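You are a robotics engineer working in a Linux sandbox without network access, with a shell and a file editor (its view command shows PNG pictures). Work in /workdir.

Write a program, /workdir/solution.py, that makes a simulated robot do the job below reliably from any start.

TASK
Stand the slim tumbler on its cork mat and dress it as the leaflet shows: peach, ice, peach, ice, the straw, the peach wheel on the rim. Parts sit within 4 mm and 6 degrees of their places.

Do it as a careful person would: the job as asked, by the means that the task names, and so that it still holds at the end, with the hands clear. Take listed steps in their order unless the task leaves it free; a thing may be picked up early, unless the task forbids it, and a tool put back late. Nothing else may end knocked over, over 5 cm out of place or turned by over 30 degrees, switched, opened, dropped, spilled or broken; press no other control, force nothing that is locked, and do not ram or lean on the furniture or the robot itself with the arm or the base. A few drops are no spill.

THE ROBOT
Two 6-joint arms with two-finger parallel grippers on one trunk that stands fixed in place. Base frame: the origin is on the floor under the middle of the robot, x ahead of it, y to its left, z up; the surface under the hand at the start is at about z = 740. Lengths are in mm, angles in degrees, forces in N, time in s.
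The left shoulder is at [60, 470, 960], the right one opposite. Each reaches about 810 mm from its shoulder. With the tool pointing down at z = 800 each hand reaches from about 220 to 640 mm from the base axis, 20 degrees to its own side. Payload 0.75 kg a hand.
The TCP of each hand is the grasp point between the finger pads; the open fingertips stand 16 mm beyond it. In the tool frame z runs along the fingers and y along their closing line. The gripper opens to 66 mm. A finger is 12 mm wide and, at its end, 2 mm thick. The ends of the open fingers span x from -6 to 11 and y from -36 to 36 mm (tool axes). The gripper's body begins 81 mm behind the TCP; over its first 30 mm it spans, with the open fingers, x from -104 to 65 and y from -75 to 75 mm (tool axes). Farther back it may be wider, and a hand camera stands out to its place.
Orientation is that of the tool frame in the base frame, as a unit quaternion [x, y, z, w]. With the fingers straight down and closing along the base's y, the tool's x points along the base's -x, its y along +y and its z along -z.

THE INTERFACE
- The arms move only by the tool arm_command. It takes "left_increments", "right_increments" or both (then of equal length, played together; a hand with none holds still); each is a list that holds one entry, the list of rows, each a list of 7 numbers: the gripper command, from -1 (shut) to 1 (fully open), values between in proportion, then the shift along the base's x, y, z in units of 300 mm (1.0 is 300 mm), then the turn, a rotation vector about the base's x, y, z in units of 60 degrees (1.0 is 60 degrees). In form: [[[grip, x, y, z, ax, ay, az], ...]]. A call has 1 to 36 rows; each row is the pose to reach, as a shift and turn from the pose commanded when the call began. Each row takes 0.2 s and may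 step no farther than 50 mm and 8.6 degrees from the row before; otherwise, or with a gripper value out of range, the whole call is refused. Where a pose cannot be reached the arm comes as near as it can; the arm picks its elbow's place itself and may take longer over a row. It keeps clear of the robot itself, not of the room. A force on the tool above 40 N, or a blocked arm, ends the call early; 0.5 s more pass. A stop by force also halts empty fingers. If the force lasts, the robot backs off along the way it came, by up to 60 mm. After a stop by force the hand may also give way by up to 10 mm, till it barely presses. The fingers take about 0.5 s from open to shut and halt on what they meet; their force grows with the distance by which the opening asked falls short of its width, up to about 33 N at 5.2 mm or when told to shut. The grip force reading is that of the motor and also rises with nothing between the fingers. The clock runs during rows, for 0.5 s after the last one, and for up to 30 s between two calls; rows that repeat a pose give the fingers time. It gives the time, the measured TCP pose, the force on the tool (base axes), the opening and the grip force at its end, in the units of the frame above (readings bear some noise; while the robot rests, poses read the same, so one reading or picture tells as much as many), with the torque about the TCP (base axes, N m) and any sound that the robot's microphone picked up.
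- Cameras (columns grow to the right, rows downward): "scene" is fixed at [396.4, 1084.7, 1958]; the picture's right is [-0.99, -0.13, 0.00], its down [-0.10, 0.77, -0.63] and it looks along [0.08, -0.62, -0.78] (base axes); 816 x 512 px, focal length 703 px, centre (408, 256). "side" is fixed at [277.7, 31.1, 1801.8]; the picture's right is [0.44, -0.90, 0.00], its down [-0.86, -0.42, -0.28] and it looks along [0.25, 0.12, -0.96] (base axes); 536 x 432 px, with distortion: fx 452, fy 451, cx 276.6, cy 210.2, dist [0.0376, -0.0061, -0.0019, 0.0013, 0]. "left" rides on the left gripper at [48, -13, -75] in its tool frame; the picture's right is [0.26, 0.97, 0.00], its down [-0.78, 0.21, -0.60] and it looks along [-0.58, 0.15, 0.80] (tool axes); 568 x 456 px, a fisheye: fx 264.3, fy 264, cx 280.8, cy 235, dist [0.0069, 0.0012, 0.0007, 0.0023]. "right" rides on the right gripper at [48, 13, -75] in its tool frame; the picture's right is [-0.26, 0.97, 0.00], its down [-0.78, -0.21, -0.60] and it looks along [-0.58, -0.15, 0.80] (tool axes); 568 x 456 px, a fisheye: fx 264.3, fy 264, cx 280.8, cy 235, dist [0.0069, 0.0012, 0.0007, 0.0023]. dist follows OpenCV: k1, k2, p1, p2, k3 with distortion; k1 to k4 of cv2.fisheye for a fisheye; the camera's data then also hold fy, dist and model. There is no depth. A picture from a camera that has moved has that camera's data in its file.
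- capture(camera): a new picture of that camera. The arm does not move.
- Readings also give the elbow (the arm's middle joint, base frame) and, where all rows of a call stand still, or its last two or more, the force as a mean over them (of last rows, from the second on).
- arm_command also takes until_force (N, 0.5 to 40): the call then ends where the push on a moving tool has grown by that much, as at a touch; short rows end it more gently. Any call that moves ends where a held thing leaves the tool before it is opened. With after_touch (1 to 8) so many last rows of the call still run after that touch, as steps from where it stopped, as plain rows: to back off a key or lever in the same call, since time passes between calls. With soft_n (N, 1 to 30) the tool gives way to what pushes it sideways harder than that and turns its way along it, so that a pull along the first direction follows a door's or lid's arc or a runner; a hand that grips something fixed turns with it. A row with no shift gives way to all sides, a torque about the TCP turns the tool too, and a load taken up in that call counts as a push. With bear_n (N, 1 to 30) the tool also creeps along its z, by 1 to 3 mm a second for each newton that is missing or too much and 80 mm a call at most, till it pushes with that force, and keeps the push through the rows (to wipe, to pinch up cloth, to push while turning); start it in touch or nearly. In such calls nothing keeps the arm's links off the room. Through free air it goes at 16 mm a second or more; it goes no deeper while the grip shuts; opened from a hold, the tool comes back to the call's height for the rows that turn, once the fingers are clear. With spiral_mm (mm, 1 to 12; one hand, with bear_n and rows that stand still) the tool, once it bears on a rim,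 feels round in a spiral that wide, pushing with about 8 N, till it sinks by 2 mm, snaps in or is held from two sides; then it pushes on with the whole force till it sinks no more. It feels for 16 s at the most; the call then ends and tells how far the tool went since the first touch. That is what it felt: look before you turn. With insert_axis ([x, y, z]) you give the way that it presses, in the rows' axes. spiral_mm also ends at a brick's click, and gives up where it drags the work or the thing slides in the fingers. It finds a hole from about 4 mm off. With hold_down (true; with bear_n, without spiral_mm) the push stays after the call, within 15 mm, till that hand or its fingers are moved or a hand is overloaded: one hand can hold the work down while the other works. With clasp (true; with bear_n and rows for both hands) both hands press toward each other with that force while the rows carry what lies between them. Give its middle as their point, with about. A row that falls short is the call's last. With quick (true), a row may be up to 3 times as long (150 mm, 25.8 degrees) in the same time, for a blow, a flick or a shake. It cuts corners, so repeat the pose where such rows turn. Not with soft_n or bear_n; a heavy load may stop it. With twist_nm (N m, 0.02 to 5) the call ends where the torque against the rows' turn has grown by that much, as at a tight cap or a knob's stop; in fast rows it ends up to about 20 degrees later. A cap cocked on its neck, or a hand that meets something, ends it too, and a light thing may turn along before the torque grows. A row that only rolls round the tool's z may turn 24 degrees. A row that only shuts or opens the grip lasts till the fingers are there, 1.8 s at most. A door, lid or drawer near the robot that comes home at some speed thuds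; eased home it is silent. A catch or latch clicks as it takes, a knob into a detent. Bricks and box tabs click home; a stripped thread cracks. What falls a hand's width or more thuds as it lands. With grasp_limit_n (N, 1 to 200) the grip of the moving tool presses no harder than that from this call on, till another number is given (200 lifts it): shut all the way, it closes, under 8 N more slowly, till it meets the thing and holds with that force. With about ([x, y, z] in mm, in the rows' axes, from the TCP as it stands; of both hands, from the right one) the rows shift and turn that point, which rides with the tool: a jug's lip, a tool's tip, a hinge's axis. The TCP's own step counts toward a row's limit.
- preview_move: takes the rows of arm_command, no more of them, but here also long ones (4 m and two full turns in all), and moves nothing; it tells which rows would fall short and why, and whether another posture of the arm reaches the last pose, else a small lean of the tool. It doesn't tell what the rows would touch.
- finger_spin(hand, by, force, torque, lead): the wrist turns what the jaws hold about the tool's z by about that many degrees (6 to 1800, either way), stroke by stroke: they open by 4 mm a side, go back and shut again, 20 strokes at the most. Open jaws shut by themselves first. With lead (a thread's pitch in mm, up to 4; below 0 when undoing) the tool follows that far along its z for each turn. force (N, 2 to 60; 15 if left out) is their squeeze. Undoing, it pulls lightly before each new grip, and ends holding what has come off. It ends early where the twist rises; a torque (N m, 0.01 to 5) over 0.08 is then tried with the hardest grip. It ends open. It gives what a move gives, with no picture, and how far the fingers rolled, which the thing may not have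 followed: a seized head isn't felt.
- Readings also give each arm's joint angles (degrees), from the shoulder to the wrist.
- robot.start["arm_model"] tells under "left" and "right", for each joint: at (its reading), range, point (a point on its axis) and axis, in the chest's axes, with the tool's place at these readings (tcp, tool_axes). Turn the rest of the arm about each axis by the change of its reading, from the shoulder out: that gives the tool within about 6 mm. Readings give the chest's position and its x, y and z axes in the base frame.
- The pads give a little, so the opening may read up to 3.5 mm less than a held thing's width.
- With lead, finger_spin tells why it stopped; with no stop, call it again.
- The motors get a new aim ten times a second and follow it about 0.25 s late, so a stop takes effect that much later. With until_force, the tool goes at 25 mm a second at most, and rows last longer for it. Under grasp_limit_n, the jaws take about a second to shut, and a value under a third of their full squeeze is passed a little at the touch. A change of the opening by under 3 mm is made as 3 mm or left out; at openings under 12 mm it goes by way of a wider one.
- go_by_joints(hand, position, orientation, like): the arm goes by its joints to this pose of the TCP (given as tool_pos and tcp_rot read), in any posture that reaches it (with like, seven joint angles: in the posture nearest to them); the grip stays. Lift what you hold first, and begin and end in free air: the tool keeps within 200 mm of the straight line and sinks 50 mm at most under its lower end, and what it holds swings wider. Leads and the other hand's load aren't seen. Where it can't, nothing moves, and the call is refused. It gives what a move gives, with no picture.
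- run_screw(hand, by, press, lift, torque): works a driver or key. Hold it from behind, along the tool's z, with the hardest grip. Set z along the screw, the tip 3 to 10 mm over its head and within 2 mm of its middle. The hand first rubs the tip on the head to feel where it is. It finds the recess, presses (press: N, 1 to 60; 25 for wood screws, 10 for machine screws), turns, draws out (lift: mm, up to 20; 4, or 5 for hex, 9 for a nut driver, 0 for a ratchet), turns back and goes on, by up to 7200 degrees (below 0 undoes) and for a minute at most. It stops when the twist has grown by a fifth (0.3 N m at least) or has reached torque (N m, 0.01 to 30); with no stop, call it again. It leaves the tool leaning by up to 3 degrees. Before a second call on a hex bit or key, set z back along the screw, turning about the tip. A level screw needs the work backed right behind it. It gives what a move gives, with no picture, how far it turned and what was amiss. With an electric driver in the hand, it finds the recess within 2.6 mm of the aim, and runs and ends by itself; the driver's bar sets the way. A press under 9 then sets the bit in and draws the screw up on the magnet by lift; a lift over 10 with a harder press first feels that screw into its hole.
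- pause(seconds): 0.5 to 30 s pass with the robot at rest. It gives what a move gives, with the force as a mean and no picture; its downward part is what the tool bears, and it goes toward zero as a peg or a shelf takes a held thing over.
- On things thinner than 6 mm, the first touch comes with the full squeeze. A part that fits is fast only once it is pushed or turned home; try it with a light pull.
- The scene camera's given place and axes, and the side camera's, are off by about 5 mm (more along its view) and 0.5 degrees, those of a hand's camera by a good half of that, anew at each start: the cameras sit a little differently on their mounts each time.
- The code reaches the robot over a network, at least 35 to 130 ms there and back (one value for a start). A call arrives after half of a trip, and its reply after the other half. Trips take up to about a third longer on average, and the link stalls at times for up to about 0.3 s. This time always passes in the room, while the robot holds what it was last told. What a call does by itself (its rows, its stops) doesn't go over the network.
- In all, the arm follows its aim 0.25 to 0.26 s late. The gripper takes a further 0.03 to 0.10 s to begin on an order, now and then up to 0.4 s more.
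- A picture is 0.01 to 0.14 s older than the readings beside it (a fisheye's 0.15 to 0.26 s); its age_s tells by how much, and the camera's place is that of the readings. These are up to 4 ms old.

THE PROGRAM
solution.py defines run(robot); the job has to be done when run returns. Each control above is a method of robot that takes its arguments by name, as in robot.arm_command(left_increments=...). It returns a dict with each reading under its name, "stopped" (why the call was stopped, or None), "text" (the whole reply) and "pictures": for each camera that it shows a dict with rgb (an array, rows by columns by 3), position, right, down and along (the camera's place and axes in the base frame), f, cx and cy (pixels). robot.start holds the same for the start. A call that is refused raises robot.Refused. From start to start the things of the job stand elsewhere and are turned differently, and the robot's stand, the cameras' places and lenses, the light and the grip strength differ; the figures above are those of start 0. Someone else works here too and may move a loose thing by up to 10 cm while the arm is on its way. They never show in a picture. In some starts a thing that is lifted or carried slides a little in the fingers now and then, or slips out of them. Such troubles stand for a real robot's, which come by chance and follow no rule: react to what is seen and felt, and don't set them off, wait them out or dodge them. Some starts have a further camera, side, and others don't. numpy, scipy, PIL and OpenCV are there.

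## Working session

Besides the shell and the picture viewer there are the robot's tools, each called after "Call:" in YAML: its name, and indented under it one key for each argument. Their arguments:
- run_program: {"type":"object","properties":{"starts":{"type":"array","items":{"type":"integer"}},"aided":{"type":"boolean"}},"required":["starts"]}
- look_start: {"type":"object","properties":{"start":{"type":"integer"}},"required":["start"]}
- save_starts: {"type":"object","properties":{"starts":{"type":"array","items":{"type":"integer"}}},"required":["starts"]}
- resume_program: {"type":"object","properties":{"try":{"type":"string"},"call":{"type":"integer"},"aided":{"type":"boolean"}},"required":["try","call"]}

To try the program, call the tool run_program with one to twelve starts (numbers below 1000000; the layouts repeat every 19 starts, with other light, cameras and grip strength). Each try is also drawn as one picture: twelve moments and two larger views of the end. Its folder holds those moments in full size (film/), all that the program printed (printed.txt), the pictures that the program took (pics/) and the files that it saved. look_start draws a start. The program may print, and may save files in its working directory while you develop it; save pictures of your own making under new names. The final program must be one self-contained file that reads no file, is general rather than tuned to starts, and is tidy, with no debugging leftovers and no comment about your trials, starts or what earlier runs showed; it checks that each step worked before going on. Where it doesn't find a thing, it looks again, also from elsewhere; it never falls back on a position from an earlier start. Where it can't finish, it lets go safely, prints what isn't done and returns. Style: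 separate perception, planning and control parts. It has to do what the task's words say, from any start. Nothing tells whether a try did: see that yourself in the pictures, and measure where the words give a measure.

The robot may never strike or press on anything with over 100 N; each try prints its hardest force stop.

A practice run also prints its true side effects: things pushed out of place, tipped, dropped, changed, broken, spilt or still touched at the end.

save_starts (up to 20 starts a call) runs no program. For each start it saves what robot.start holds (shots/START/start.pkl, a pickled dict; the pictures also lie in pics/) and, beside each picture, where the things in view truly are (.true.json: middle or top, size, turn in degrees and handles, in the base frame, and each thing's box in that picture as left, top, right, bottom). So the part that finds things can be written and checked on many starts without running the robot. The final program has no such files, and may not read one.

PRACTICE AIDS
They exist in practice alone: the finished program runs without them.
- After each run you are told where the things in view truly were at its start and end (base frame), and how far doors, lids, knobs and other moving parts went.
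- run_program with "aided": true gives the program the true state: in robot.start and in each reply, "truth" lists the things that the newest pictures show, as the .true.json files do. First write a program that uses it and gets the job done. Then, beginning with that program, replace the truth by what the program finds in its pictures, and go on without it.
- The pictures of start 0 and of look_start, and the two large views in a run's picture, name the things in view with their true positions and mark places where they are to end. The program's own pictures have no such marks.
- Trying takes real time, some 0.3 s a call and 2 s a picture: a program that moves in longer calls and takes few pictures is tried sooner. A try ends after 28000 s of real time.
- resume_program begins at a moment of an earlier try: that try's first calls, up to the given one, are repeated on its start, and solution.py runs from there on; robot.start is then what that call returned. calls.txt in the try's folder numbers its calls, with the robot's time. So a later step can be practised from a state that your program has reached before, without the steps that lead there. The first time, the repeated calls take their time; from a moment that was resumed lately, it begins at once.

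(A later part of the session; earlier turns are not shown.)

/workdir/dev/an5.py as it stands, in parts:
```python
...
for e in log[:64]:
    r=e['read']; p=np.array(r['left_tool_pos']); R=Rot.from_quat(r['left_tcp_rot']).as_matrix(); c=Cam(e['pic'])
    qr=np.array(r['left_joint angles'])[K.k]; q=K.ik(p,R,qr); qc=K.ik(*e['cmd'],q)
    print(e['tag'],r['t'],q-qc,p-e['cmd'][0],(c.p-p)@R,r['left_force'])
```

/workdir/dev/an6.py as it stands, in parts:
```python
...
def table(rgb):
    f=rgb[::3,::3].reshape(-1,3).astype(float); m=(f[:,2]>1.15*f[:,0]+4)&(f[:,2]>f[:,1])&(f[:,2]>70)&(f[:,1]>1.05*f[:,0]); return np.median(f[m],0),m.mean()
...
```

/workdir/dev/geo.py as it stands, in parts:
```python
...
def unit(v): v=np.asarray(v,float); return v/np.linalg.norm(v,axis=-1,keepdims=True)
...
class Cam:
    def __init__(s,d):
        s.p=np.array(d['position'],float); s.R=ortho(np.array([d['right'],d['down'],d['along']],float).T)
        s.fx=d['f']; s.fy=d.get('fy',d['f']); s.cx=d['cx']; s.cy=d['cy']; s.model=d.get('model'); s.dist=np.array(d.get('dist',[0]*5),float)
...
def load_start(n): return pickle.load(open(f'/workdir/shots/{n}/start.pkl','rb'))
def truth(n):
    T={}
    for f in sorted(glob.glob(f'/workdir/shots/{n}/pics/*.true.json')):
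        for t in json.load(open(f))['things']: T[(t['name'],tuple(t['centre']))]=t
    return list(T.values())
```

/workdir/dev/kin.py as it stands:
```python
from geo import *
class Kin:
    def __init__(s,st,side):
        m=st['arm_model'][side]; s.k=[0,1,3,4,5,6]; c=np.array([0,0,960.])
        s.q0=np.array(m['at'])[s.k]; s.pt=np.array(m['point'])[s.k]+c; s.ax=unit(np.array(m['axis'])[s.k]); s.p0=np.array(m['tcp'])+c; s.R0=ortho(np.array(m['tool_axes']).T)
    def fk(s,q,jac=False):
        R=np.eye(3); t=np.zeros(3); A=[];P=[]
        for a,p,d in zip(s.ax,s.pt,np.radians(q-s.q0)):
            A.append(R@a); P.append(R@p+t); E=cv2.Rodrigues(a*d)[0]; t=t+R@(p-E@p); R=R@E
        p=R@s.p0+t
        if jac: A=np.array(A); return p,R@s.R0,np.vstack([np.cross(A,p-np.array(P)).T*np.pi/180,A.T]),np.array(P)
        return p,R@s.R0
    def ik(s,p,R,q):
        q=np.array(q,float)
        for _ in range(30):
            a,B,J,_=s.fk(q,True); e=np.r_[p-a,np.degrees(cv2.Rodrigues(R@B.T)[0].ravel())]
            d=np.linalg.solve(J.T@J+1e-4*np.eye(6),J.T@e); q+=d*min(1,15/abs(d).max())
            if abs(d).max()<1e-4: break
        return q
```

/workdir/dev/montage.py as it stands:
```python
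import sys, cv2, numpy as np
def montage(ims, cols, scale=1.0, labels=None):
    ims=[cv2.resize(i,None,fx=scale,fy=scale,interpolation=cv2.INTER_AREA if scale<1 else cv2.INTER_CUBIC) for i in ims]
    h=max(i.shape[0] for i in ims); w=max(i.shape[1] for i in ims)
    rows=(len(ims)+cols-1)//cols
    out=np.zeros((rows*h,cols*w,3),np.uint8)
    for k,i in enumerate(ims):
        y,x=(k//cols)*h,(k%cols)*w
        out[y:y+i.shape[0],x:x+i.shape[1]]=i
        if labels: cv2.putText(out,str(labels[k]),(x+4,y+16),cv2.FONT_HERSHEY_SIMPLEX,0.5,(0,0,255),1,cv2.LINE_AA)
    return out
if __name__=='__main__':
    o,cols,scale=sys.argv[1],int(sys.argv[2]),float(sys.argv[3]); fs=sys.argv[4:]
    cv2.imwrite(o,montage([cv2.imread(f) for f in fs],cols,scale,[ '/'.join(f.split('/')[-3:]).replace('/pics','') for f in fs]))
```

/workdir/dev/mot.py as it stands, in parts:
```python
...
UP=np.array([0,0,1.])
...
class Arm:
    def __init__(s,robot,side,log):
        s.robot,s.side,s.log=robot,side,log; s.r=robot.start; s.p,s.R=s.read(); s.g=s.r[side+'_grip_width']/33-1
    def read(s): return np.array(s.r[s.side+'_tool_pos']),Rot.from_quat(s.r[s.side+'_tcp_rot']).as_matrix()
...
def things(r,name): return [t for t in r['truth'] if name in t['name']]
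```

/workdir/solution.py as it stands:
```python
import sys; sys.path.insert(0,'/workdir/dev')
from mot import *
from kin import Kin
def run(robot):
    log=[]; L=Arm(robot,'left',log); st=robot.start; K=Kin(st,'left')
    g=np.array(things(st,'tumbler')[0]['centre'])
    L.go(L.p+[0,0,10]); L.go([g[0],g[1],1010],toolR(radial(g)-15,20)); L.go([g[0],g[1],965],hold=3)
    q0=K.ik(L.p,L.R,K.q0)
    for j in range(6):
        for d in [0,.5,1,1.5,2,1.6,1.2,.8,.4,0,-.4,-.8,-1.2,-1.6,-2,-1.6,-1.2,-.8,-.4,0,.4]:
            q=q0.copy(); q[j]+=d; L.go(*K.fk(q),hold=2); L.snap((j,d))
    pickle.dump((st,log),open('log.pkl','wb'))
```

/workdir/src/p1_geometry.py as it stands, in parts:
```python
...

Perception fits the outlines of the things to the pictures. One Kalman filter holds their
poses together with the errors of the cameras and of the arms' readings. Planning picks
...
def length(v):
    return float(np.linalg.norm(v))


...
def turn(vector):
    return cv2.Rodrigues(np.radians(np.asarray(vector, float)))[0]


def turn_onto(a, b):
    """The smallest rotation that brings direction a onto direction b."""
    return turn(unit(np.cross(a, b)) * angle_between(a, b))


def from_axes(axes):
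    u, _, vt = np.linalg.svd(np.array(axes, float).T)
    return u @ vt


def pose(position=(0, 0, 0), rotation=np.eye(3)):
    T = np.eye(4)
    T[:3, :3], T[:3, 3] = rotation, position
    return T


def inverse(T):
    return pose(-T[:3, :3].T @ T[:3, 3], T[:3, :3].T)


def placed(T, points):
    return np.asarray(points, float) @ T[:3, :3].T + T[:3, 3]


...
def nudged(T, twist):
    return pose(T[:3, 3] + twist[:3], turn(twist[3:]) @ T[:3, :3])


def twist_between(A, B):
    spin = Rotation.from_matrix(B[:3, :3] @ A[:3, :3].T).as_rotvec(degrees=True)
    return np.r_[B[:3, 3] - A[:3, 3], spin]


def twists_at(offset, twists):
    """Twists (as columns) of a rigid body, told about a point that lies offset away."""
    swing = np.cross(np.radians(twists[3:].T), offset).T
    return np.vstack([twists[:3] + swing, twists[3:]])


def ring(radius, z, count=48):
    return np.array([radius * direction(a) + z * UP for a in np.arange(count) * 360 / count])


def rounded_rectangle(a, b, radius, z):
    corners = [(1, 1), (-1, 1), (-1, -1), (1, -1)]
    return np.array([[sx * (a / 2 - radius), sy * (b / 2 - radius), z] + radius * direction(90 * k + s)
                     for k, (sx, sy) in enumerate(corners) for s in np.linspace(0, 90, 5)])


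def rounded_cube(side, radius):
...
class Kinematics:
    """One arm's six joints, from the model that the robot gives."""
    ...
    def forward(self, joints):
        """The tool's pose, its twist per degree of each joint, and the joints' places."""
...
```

```bash
cd /workdir/src && cat > p2_perception.py <<'EOF'
# ======================================================================================
# The things
# ======================================================================================

GLASS_RADIUS, GLASS_BORE, GLASS_HEIGHT = 29.0, 26.0, 160.0
STRAW_RADIUS, STRAW_LENGTH = 3.0, 190.0
WHEEL_RADIUS = 25.0
PEACH_SIDE, ICE_SIDE = 28.0, 33.0


@dataclass(eq=False)
class Kind:
    """What a thing looks like: a convex shape that stands out in one colour channel."""
    shape: np.ndarray
    channel: str
    level: float            # the channel's usual step at the outline
    height: float = 0.0     # of its origin over the table, where it is laid out
    period: float = 0.0     # the turn about its z after which it looks the same; 0 if round
    radius: float = 0.0     # of the blob that it makes, seen from above
    opaque: bool = False    # whether it may hide other things


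MAT = Kind(np.vstack([ring(48, -11), ring(48, -1), ring(47, 0)]), "warm", 35, 11, 0, 48)
GLASS = Kind(np.vstack([ring(29, -16), ring(29, -1), ring(28, 0)]), "pink", 22, 160, 0, 29)
BOARD = Kind(np.vstack([rounded_rectangle(170, 110, 3, z) for z in (-10, 0)]), "warm", 35, 10, 180, 66)
PAN = Kind(np.vstack([rounded_rectangle(140, 90, 12, 0), rounded_rectangle(134, 84, 10, -12)]),
           "warm", 25, 12, 180, 55)
STAND = Kind(rounded_cube(50, 1), "warm", 35, 25, 90, 30, True)
PEACH = Kind(rounded_cube(PEACH_SIDE, 3), "yellow", 70, 24.5, 90, 17, True)
ICE = Kind(rounded_cube(ICE_SIDE, 8), "sparkle", 10, 20, 90, 19)
WHEEL = Kind(np.vstack([ring(WHEEL_RADIUS, s)[:, [0, 2, 1]] for s in (-5, 5)]), "yellow", 70, 46, 180, 17, True)
STRAW = Kind(np.vstack([ring(STRAW_RADIUS, s * STRAW_LENGTH / 2, 12) for s in (-1, 1)]), "pink", 45, 101)

# Cuts through a finger in the tool frame: z, then the spans of x and of y beyond half the opening.
FINGER_CUTS = [(16.35, (-1.94, 7.95), (0.0, 1.7)), (-14, (-12.7, 14.05), (2.9, 14.9)),
               (-36, (-21, 22), (4.5, 27)), (-62, (-30, 31), (3, 44)), (-82, (-30, 31), (3, 44))]


def finger_part(width, sign, part):
    return np.array([[x, sign * (width / 2 + y), z]
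                     for z, xs, ys in FINGER_CUTS[part:part + 2] for x in xs for y in ys])


# ======================================================================================
# Perception: pictures
# ======================================================================================

class Picture:
    """One picture with its lens, its colours balanced on the blue table."""
    TABLE_COLOUR = np.array([125.0, 143.0, 163.0], np.float32)
    FISHEYE_FIELD = 63.0

    def __init__(self, camera, data):
        self.camera, self.data = camera, data
        self.fisheye = data.get("model") == "fisheye"
        self.pose = pose(data["position"], from_axes([data["right"], data["down"], data["along"]]))
        self.rgb = cv2.GaussianBlur(np.asarray(data["rgb"], np.float32), (0, 0), 0.6)
        self.blind = np.zeros(self.rgb.shape[:2], np.uint8)
        if self.fisheye:
            self.blind[:] = 1
            centre = (round(data["cx"]), round(data["cy"]))
            cv2.circle(self.blind, centre, int(data["f"] * np.radians(self.FISHEYE_FIELD)), 0, -1)
        self.blind[:2], self.blind[-2:], self.blind[:, :2], self.blind[:, -2:] = 1, 1, 1, 1
        self.channels = {}

    @property
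    def eye(self):
        return self.pose[:3, 3]

    def pixels(self, points):
        x, y, z = np.moveaxis((points - self.eye) @ self.pose[:3, :3], -1, 0)
        k = self.data.get("dist", [0.0] * 5)
        if self.fisheye:
            r = np.hypot(x, y) + 1e-9
            t = np.minimum(np.arctan2(r, z), 1.8)
            scale = t * np.polyval([k[3], k[2], k[1], k[0], 1], t * t) / r
            a, b = x * scale, y * scale
        else:
            a, b = x / np.maximum(z, 1), y / np.maximum(z, 1)
            r2 = np.minimum(a * a + b * b, 2.0)
            scale = np.polyval([k[4], k[1], k[0], 1], r2)
            a, b = (a * scale + 2 * k[2] * a * b + k[3] * (r2 + 2 * a * a),
                    b * scale + 2 * k[3] * a * b + k[2] * (r2 + 2 * b * b))
        f = self.data["f"]
        return np.stack([f * a + self.data["cx"], self.data.get("fy", f) * b + self.data["cy"]], -1)

    def scale_at(self, point):
        """Pixels per mm at this point."""
        return self.data["f"] / length(point - self.eye)

    def balance(self, gain):
        """Scales the colours to give the table its own. The given gain serves if too little of it shows."""
        grid = np.stack(np.meshgrid(np.arange(380, 760, 8), np.arange(-220, 660, 8), [TABLE]), -1).reshape(-1, 3)
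        uv = self.pixels(grid)
        colours = nearest(self.rgb, uv)[nearest(self.blind, uv) == 0]
        colours = colours[colours[:, 2] > max(60, 0.6 * np.median(colours[:, 2]))] if len(colours) else colours
        if len(colours) > 150:
            blueness = colours[:, 2] / (colours[:, 0] + 1)
            gain = self.TABLE_COLOUR / np.median(colours[blueness >= np.quantile(blueness, 0.35)], axis=0)
        self.rgb = self.rgb * gain
        return gain

    def channel(self, name):
        if name not in self.channels:
            r, g, b = np.moveaxis(self.rgb, -1, 0)
            self.channels[name] = {
                "warm": lambda: r - b * self.TABLE_COLOUR[0] / self.TABLE_COLOUR[2],
                "pink": lambda: np.maximum(r - 2 * g + b, 0),
                "yellow": lambda: np.maximum((r + g) / 2 - b, 0),
                "dark": lambda: np.maximum(160 - self.rgb.max(2), 0),
                "sparkle": lambda: sparkle(g),
            }[name]()
        return self.channels[name]

    def shown(self, kind):
        """How much each pixel looks like a thing of this kind, from 0 to 1."""
        return np.clip(self.channel(kind.channel) / (1.5 * kind.level), 0, 1)

    def cover(self, mask, points, margin):
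        """Marks in the mask what the convex hull of the points hides."""
        outline = Outline(self, points, 6)
        if len(outline.uv) > 2:
            polygon = [np.round(outline.uv).astype(np.int32)]
            cv2.fillPoly(mask, polygon, 1)
            cv2.polylines(mask, polygon, True, 1, 2 * margin + 1)


def nearest(image, uv):
    columns = np.clip(np.round(uv[..., 0]).astype(int), 0, image.shape[1] - 1)
    rows = np.clip(np.round(uv[..., 1]).astype(int), 0, image.shape[0] - 1)
    return image[rows, columns]


def sparkle(grey):
    """Fine texture that runs in more than one direction, as in ice."""
    dx, dy = cv2.Sobel(grey, -1, 1, 0) / 8, cv2.Sobel(grey, -1, 0, 1) / 8
    xx, xy, yy = (cv2.GaussianBlur(p, (0, 0), 1.5) for p in (dx * dx, dx * dy, dy * dy))
    return 2 * np.sqrt(np.maximum((xx + yy) / 2 - np.hypot((xx - yy) / 2, xy), 0))


class Outline:
    """Evenly spaced points on the outline of a convex shape, as a picture would show it."""

    def __init__(self, picture, corners, spacing=3.0):
        self.picture = picture
        rays = unit(corners - picture.eye)
        middle = unit(rays.min(0) + rays.max(0))
        if (rays @ middle).min() < 0.05 or (rays @ picture.pose[:3, 2]).max() < 0.2:
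            self.points, self.uv, self.normals = np.zeros((0, 3)), np.zeros((0, 2)), np.zeros((0, 2))
            return
        flat = rays @ turn_onto(UP, middle)
        first = cv2.convexHull((1000 * flat[:, :2] / flat[:, 2:]).astype(np.float32), returnPoints=False).ravel()
        second = np.roll(first, -1)
        spans = np.linalg.norm(rays[first] - rays[second], axis=1) * picture.data["f"]
        ends = np.r_[0, np.cumsum(spans)]
        count = int(np.clip(ends[-1] / spacing, 24, 240))
        along = (np.arange(count) + 0.5) * ends[-1] / count
        k = np.searchsorted(ends, along) - 1
        a, b = corners[first[k]], corners[second[k]]
        self.points = a + (b - a) * ((along - ends[k]) / spans[k])[:, None]
        self.uv = picture.pixels(self.points)
        tangents = unit(picture.pixels(self.points + 0.05 * unit(b - a)) - self.uv)
        self.normals = tangents[:, ::-1] * [1, -1] * np.sign(picture.pose[:3, 2] @ middle + 1.0)

    def motion(self, origin):
        """How the points move in the picture with a twist of the shape about the origin."""
        slopes = np.stack([self.picture.pixels(self.points + 0.05 * e) - self.uv for e in np.eye(3)], -1) / 0.05
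        return np.concatenate([slopes, np.radians(np.cross((self.points - origin)[:, None], slopes))], -1)

    def in_sight(self, hidden):
        return nearest(hidden, self.uv) == 0

    def contrast(self, shown, hidden, shifts, reach):
        """For each set of shifts of the points, the mean step from outside to inside."""
        uv = self.uv + shifts
        seen = nearest(hidden, uv) == 0
        steps = nearest(shown, uv - reach * self.normals) - nearest(shown, uv + reach * self.normals)
        return (steps * seen).sum(-1) / np.maximum(seen.sum(-1), 0.6 * len(self.uv))

    def edges(self, channel, reach):
        """For each point, how far outward the picture's best edge lies, and its step."""
        offsets = np.arange(-reach - 2, reach + 2.01, 0.5)
        uv = self.uv[:, None] + offsets[:, None] * self.normals[:, None]
        profile = map_coordinates(channel, [uv[..., 1], uv[..., 0]], order=1, mode="nearest")
        steps, offsets = profile[:, :-6] - profile[:, 6:], offsets[3:-3]
        best = np.clip(np.argmax(steps * np.exp(-0.5 * (offsets / reach) ** 2), 1), 1, len(offsets) - 2)
        before, peak, after = (steps[np.arange(len(best)), best + k] for k in (-1, 0, 1))
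        fine = np.clip(0.5 * (before - after) / np.minimum(before - 2 * peak + after, -1e-6), -1, 1)
        return offsets[best] + 0.5 * fine, peak


@dataclass
class Match:
    """A shape fitted to a picture. Its unknowns are scaled to a prior spread of one."""
    values: np.ndarray
    covariance: np.ndarray
    visible: float = 0.0    # the part of the outline that is in sight
    support: float = 0.0    # the part of that which lies on an edge
    contrast: float = 0.0


def coarse_match(picture, kind, T, root, hidden):
    """Tries the poses within the prior, given by its root, on a grid."""
    corners = placed(T, kind.shape)
    outline = Outline(picture, corners, 7)
    seen = outline.in_sight(hidden)
    if not len(seen):
        return np.zeros(6)
    motion = outline.motion(T[:3, 3]) @ root
    used = motion[seen] if seen.mean() > 0.3 else motion
    _, spreads, axes = np.linalg.svd(used.reshape(-1, 6) / np.sqrt(len(used)), full_matrices=False)
    step = max(1.5, np.cbrt(np.prod(np.maximum(7 * spreads[:3], 2)) / 12000))
    ticks = [np.arange(-n, n + 1) * step / max(s, 1e-6) for s in spreads[:3] for n in [int(3.5 * s / step)]]
    grid = np.stack(np.meshgrid(*ticks), -1).reshape(-1, 3)
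    grid = grid[(grid ** 2).sum(1) < 3.6 ** 2] @ axes[:3]
    scores = outline.contrast(picture.shown(kind), hidden, np.einsum("pij,gj->gpi", motion, grid), max(2.0, step))
    return grid[np.argmax(scores - 0.006 * (grid ** 2).sum(1))]


def match(picture, kind, T, root, hidden, search=True):
    """Fits the outline of a shape near pose T to the edges in a picture."""
    values = coarse_match(picture, kind, T, root, hidden) if search else np.zeros(6)
    channel = picture.shown(kind) * 1.5 * kind.level if kind is MAT else picture.channel(kind.channel)
    scale = picture.scale_at(T[:3, 3])
    growth, drift, noise = 0.4 + 0.15 * scale, 0.15 + 0.1 * scale, 0.7 + 0.1 * scale
    for reach in (6, 4, 3, 2.5, 2.5):
        moved = nudged(T, root @ values)
        outline = Outline(picture, placed(moved, kind.shape))
        seen = outline.in_sight(hidden)
        if seen.sum() < 8:
            return Match(values, np.eye(6))
        offsets, steps = outline.edges(channel, reach)
        good = seen & (steps > 0.3 * kind.level)
        rows = np.einsum("pi,pij->pj", outline.normals, outline.motion(moved[:3, 3])) @ root
        A = np.c_[rows, np.full(len(rows), growth), drift * outline.normals][good]
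        wanted = (offsets + rows @ values)[good]
        unknowns = np.r_[values, 0, 0, 0]
        for softness in (reach, reach / 2, 1.0):
            weights = 1 / (1 + ((wanted - A @ unknowns) / (softness * noise)) ** 2) / noise ** 2
            covariance = np.linalg.inv((A.T * weights) @ A + np.eye(9))
            unknowns = covariance @ (A.T * weights) @ wanted
        values = unknowns[:6]
    support = (abs(wanted - A @ unknowns) < 1.5 * noise).sum() / seen.sum()
    contrast = outline.contrast(picture.shown(kind), hidden, 0.0, 2.0)
    return Match(values, covariance[:6, :6], seen.mean(), support, float(contrast))


# ======================================================================================
# Perception: the estimate of the world
# ======================================================================================

class Body:
    """A camera or a thing. Its pose is in the base frame, or in the tool frame of its holder."""

    def __init__(self, name, kind, span):
        self.name, self.kind, self.span = name, kind, span
        self.pose, self.holder = None, None


class ArmModel:
    """Where an arm's tool truly is: its readings plus a joint offset, a sag and a wobble."""
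    OFFSET = np.array([1.5, 1.5, 1.5, 2.5, 2.5, 2.5])
    SAG = np.array([0.0, 0.5, 0.5, 0.7, 0.7, 0.0])
    WOBBLE = np.array([0.04, 0.06, 0.06, 0.12, 0.12, 0.12])

    def __init__(self, start, side, span):
        self.side, self.span = side, span
        self.kinematics = Kinematics(start, side)
        self.errors = np.zeros(18)
        self.read(start)

    def read(self, reply):
        rotation = Rotation.from_quat(reply[self.side + "_tcp_rot"]).as_matrix()
        self.reading = pose(reply[self.side + "_tool_pos"], rotation)
        self.joints = np.array(reply[self.side + "_joint angles"])[Kinematics.JOINTS]
        self.width = reply[self.side + "_grip_width"]

    def error_terms(self):
        T, J, points = self.kinematics.forward(self.joints)
        levers = np.cross(placed(T, [0, 0, -100]) - points, -UP)
        return np.hstack([np.eye(6), np.diag((levers * J[3:].T).sum(1) / 500), np.eye(6)])

    def true_joints(self):
        return self.joints + self.error_terms() @ self.errors

    def tool(self):
        """The tool's true pose, and its twist per unit of each error."""
        true, J, _ = self.kinematics.forward(self.true_joints())
        return true @ inverse(self.kinematics.forward(self.joints)[0]) @ self.reading, J @ self.error_terms()


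class World:
    """A Kalman filter over the poses of the cameras and things and over the arms' errors."""
    THINGS = {"mat": MAT, "glass": GLASS, "board": BOARD, "pan": PAN, "stand": STAND, "peach 1": PEACH,
              "peach 2": PEACH, "wheel": WHEEL, "ice 1": ICE, "ice 2": ICE, "straw": STRAW}

    def __init__(self, start):
        self.cov = np.zeros((0, 0))
        self.arms, self.cameras, self.told_mounts, self.gains = {}, {}, {}, {}
        for side in SIDES:
            spreads = np.r_[ArmModel.OFFSET, ArmModel.SAG, ArmModel.WOBBLE]
            self.arms[side] = ArmModel(start, side, self.add_unknowns(spreads))
        for name, data in start["pictures"].items():
            camera = self.cameras[name] = Body(name, None, self.add_unknowns(np.zeros(6)))
            told = Picture(name, data).pose
            if name in SIDES:
                self.told_mounts[name] = inverse(self.arms[name].reading) @ told
                self.put(camera, self.told_mounts[name], [3, 3, 3, 0.25, 0.25, 0.25], name)
            else:
                self.put(camera, told, [6, 6, 7, 0.5, 0.5, 0.5])
        self.things = {name: Body(name, kind, self.add_unknowns(np.zeros(6))) for name, kind in self.THINGS.items()}

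    def add_unknowns(self, spreads):
        span = slice(len(self.cov), len(self.cov) + len(spreads))
        self.cov = np.pad(self.cov, (0, len(spreads)))
        self.loosen(span, spreads)
        return span

    def loosen(self, span, spreads):
        self.cov[span, span] += np.diag(np.square(spreads))

    def put(self, body, T, spreads, holder=None):
        """Starts a body's estimate anew."""
        body.pose, body.holder = T, holder
        self.cov[body.span], self.cov[:, body.span] = 0, 0
        self.loosen(body.span, spreads)

    def known(self):
        return [thing for thing in self.things.values() if thing.pose is not None]

    def tool(self, side):
        return self.arms[side].tool()[0]

    def where(self, body):
        return body.pose if body.holder is None else self.tool(body.holder) @ body.pose

    def read(self, reply):
        """Takes new readings. The farther an arm has moved, the less is known of its wobble."""
        for arm in self.arms.values():
            before = arm.joints
            arm.read(reply)
            kept = np.exp(-length(arm.joints - before) / 25 - 0.02)
            wobble = slice(arm.span.stop - 6, arm.span.stop)
            arm.errors[12:] *= kept
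            self.cov[wobble] *= kept
            self.cov[:, wobble] *= kept
            self.loosen(wobble, ArmModel.WOBBLE * np.sqrt(1 - kept ** 2))

    def sensitivity(self, body, point):
        """The body's twist about a point for a unit of each unknown."""
        G = np.zeros((6, len(self.cov)))
        axes = np.eye(3)
        if body.holder is not None:
            arm = self.arms[body.holder]
            tool, J = arm.tool()
            G[:, arm.span], axes = twists_at(point - tool[:3, 3], J), tool[:3, :3]
        if body.span is not None:
            G[:, body.span] = twists_at(point - self.where(body)[:3, 3], np.kron(np.eye(2), axes))
        return G

    def correct(self, change):
        for arm in self.arms.values():
            arm.errors += change[arm.span]
        for body in [*self.cameras.values(), *self.known()]:
            body.pose = nudged(body.pose, change[body.span])

    def develop(self, name, data):
        """Makes a Picture of a camera's data."""
        picture = Picture(name, data)
        if name in SIDES:
            self.arms[name].reading = picture.pose @ inverse(self.told_mounts[name])
        picture.pose = self.where(self.cameras[name])
        picture.field = picture.blind.copy()
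        for side, sign, part in itertools.product(SIDES, (-1, 1), range(len(FINGER_CUTS) - 1)):
            corners = placed(self.tool(side), finger_part(self.arms[side].width, sign, part))
            picture.cover(picture.blind, corners, 3)
        self.gains[name] = picture.balance(self.gains.get(name, np.ones(3, np.float32)))
        return picture

    def hidden(self, picture, point, skip=None):
        """The mask of what hides a thing at this point."""
        mask = picture.blind.copy()
        for other in self.known():
            T = self.where(other)
            if other is not skip and other.kind.opaque and length(T[:3, 3] - picture.eye) < length(point - picture.eye):
                picture.cover(mask, placed(T, other.kind.shape), 2)
        return mask

    def measure(self, picture, thing, hidden=None, search=True):
        """Fits a thing to the picture and, if it fits, corrects the estimate.

        Returns True if it was seen, False if it is missing, and None if its place is out of sight.
        """
        camera = self.cameras[picture.camera]
        picture.pose, T = self.where(camera), self.where(thing)
        H = self.sensitivity(thing, T[:3, 3]) - self.sensitivity(camera, T[:3, 3])
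        variances, axes = np.linalg.eigh(H @ self.cov @ H.T)
        spreads = np.sqrt(np.maximum(variances, 1e-8))
        hidden = self.hidden(picture, T[:3, 3], thing) if hidden is None else hidden
        fit = thing.fit = match(picture, thing.kind, T, axes * spreads, hidden, search)
        if fit.visible < 0.35:
            return None
        if fit.support < 0.5 or fit.values @ fit.values > 36:
            return False
        gain = self.cov @ H.T @ axes / spreads
        self.correct(gain @ fit.values)
        self.cov -= gain @ (np.eye(6) - fit.covariance) @ gain.T
        picture.pose = self.where(camera)
        return True

    def observe(self, picture, things):
        """Measures the things in turn. A large correction is refined in a second pass."""
        prior, before = self.cov.copy(), picture.pose
        seen = {thing: self.measure(picture, thing) for thing in things}
        if length(twist_between(before, picture.pose)[3:]) > 0.8:
            self.cov = prior
            for thing in sorted(things, key=lambda thing: not seen[thing]):
                seen[thing] = self.measure(picture, thing, search=not seen[thing])
        return seen

    def calibrate_mount(self, picture):
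        """Finds how a hand's camera sits from where it shows the fingertips."""
        side = picture.camera
        width = self.arms[side].width
        prior = self.cov.copy()
        for search, sign in itertools.product((True, False), (-1, 1)):
            if sign < 0:
                self.cov = prior.copy()
            tip = Body("fingertip", Kind(finger_part(width, sign, 0), "dark", 60), None)
            tip.pose, tip.holder = np.eye(4), side
            hidden = picture.field.copy()
            picture.pose = self.where(self.cameras[side])
            picture.cover(hidden, placed(self.tool(side), finger_part(width, sign, 1)), 2)
            if not self.measure(picture, tip, hidden, search):
                return False
        return True


# ======================================================================================
# Perception: searching
# ======================================================================================

WORK_AREA = ((280.0, -300.0), (820.0, 760.0))


def blobs(picture, kind, z, area, count):
    """The likeliest places at height z for a blob of this kind."""
    cell = 2.0
    grid = np.stack(np.meshgrid(*(np.arange(a - 80, b + 80, cell) for a, b in zip(*area)), [z], indexing="ij"), -1)
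    grid = grid[:, :, 0]
    uv = picture.pixels(grid).astype(np.float32)
    seen = (nearest(picture.blind, uv) == 0).astype(np.float32)
    shown = cv2.remap(picture.shown(kind), uv[..., 0], uv[..., 1], cv2.INTER_LINEAR) * seen
    r = np.hypot(*np.meshgrid(*[np.arange(-60, 61) * cell] * 2)) / kind.radius
    inside, outside = (abs(r - 0.95) < 0.15, abs(r - 1.5) < 0.2) if kind is GLASS else (r < 0.9, abs(r - 1.4) < 0.25)

    def mean(region):
        weights = region.astype(np.float32) / region.sum()
        return cv2.filter2D(shown, -1, weights) / np.maximum(cv2.filter2D(seen, -1, weights), 0.6)

    score = mean(inside) - mean(outside)
    score[((grid[..., :2] < area[0]) | (grid[..., :2] > area[1])).any(-1)] = 0
    places = []
    while len(places) < count and score.max() > 0.08:
        places.append(grid[np.unravel_index(score.argmax(), score.shape)])
        score[np.linalg.norm(grid - places[-1], axis=-1) < kind.radius] = 0
    return places


def candidates(picture, kind, z, area=WORK_AREA, count=6):
    """Upright things of this kind in the picture, best first, as (score, pose)."""
    found = []
    for place in blobs(picture, kind, z, area, count):
        slack = 0.15 * kind.radius + 2
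        root = np.diag([slack, slack, 0.3, 0.3, 0.3, 5.0 if kind.period else 1e-3])
        best = (0.0, None)
        for yaw in np.arange(0, kind.period or 1, 22.5):
            T = pose(place, turn(yaw * UP))
            fit = match(picture, kind, T, root, picture.blind)
            if fit.visible > 0.45 and fit.contrast * fit.support > best[0]:
                best = (fit.contrast * fit.support, nudged(T, root @ fit.values))
        if best[1] is not None:
            found.append(best)
    return sorted(found, key=lambda item: -item[0])

EOF
cd /workdir; cat > dev/build.py <<'EOF'
import glob,sys
src='\n'.join(open(f).read().rstrip('\n')+'\n\n' for f in sorted(glob.glob('/workdir/src/p*.py'))).rstrip('\n')+'\n'
open('/workdir/dev/main.py','w').write(src)
if 'final' in sys.argv: open('/workdir/solution.py','w').write(src)
EOF
cat > dev/util.py <<'EOF'
import sys; sys.path.insert(0,'/workdir/dev')
import numpy as np, pickle, cv2, time
import main as M
from main import *
from geo import load_start, truth
from montage import montage
np.set_printoptions(precision=2,suppress=True,linewidth=190)
KEY={'mat':'mat','glass':'tumbler','board':'board','pan':'pan','stand':'stand','peach':'piece','wheel':'wheel','ice':'ice block','straw':'striped'}
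def trues(T,name): return [t for t in T or [] if KEY[name.split()[0]] in t['name']]
def true_pose(t,kind):
    c=np.array(t['centre'],float)
    if kind in (M.MAT,M.BOARD,M.PAN): c[2]=TABLE+kind.height
    if kind is M.GLASS: c[2]+=80
    return pose(c,turn(t['yaw']*UP))
def canvas(pic,k=2): return cv2.resize(np.clip(pic.rgb,0,255).astype(np.uint8)[...,::-1],None,fx=k,fy=k,interpolation=cv2.INTER_CUBIC)
def draw(im,pic,pts,col=(0,255,0),k=2):
    o=Outline(pic,pts,4)
    for u in o.uv:
        if abs(u).max()<2000: cv2.circle(im,tuple(((u+.5)*k-.5).round().astype(int)),1 if k>1.5 else 0,col,-1)
def overlay(W,pic,seen={},k=2):
    im=canvas(pic,k); b=cv2.resize(pic.blind,None,fx=k,fy=k,interpolation=cv2.INTER_NEAREST)
    cv2.drawContours(im,cv2.findContours(b,cv2.RETR_LIST,cv2.CHAIN_APPROX_NONE)[0],-1,(255,255,0),1)
    for t in W.known(): draw(im,pic,placed(W.where(t),t.kind.shape),{True:(0,255,0),False:(0,0,255),None:(255,0,255)}[seen.get(t)],k)
    return im
EOF
python dev/build.py; cat > dev/t1.py <<'EOF'
from util import *
for n in range(19):
    st=load_start(n); T=truth(n); W=World(st); o=[]
    for cam in sys.argv[1:]:
        pic=W.develop(cam,st['pictures'][cam]); t0=time.time()
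        for name in ['mat','glass','board','pan','stand']:
            k=W.things[name].kind; C=candidates(pic,k,TABLE+k.height); tt=trues(T,name)
            if not C: o.append(f'{name} none'); continue
            d=[length(c[1][:2,3]-tt[0]['centre'][:2]) if tt else -1 for c in C]
            sec=[c[0] for c in C[1:] if length(c[1][:2,3]-C[0][1][:2,3])>25]
            o.append(f"{name} {C[0][0]:.2f}/{max(sec,default=0):.2f} d{d[0]:.0f}"+(' BAD' if d[0]>35 else ''))
    print(n,' | '.join(o),f'{time.time()-t0:.1f}s')
EOF
cd dev; python t1.py scene
```

```text
0 mat 0.56/0.18 d8 | glass 0.70/0.04 d8 | board 0.82/0.22 d9 | pan 0.78/0.24 d-1 | stand 0.83/0.20 d-1 2.2s
1 mat 0.89/0.09 d3 | glass 0.65/0.08 d1 | board 0.73/0.33 d6 | pan 0.68/0.26 d2 | stand 0.86/0.15 d6 2.6s
2 mat 0.82/0.18 d26 | glass 0.59/0.05 d22 | board 0.34/0.18 d29 | pan 0.72/0.28 d22 | stand 0.81/0.20 d-1 2.4s
3 mat 0.49/0.09 d14 | glass 0.60/0.06 d10 | board 0.65/0.14 d15 | pan 0.73/0.19 d-1 | stand 0.79/0.19 d17 2.9s
4 mat 0.86/0.08 d17 | glass 0.52/0.04 d14 | board 0.82/0.12 d18 | pan 0.69/0.19 d12 | stand 0.82/0.15 d23 2.7s
5 mat 0.58/0.13 d17 | glass 0.53/0.02 d13 | board 0.77/0.33 d15 | pan 0.51/0.25 d19 | stand 0.65/0.30 d12 2.4s
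6 mat 0.51/0.12 d24 | glass 0.55/0.07 d18 | board 0.63/0.16 d25 | pan 0.68/0.27 d19 | stand 0.83/0.13 d26 2.1s
7 mat 0.64/0.11 d5 | glass 0.64/0.07 d3 | board 0.75/0.22 d7 | pan 0.88/0.23 d2 | stand 0.75/0.17 d13 3.1s
8 mat 0.21/0.07 d18 | glass 0.64/0.45 d2 | board 0.67/0.18 d1 | pan 0.90/0.19 d-1 | stand 0.81/0.21 d1 2.4s
9 mat 0.38/0.08 d9 | glass 0.51/0.08 d4 | board 0.76/0.20 d11 | pan 0.63/0.27 d2 | stand 0.84/0.25 d18 2.8s
10 mat 0.29/0.11 d8 | glass 0.66/0.11 d8 | board 0.67/0.24 d8 | pan 0.88/0.22 d5 | stand 0.30/0.15 d652 BAD 2.3s
11 mat 0.89/0.09 d12 | glass 0.68/0.10 d11 | board 0.68/0.14 d13 | pan 0.87/0.15 d12 | stand 0.85/0.08 d11 2.8s
12 mat 0.80/0.09 d11 | glass 0.55/0.04 d17 | board 0.61/0.13 d12 | pan 0.68/0.14 d9 | stand 0.15/0.11 d498 BAD 1.9s
13 mat 0.88/0.24 d15 | glass 0.63/0.08 d15 | board 0.74/0.14 d15 | pan 0.66/0.33 d-1 | stand 0.73/0.17 d13 1.5s
14 mat 0.57/0.19 d6 | glass 0.64/0.07 d7 | board 0.90/0.14 d6 | pan 0.81/0.28 d-1 | stand 0.38/0.28 d297 BAD 1.4s
15 mat 0.37/0.16 d12 | glass 0.63/0.10 d14 | board 0.83/0.13 d14 | pan 0.87/0.23 d-1 | stand 0.87/0.31 d15 1.7s
16 mat 0.25/0.09 d13 | glass 0.60/0.43 d8 | board 0.73/0.16 d16 | pan 0.85/0.29 d-1 | stand 0.76/0.09 d16 2.3s
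17 mat 0.83/0.10 d5 | glass 0.56/0.03 d4 | board 0.90/0.27 d7 | pan 0.74/0.28 d1 | stand 0.78/0.21 d9 2.8s
18 mat 0.88/0.18 d9 | glass 0.52/0.01 d10 | board 0.73/0.14 d13 | pan 0.85/0.67 d8 | stand 0.90/0.20 d14 2.2s
```

```bash
cd /workdir/dev; cat > t2.py <<'EOF'
from util import *
ims=[]
for n in [8,10,12,14,16,2]:
    st=load_start(n); T=truth(n); W=World(st)
    pic=W.develop('scene',st['pictures']['scene']); im=canvas(pic,1.6)
    for name in ['mat','glass','board','pan','stand']:
        k=W.things[name].kind; C=candidates(pic,k,TABLE+k.height)
        draw(im,pic,placed(C[0][1],k.shape),k=1.6)
    u=(pic.pixels(np.array([560,200,780.]))*1.6).astype(int); im=cv2.copyMakeBorder(im,300,300,400,400,0)
    ims.append(im[u[1]+300-260:u[1]+300+260,u[0]+400-400:u[0]+400+400])
cv2.imwrite('../tmp/a.png',montage(ims,2,1))
EOF
python t2.py
```

```text
(no output)
```

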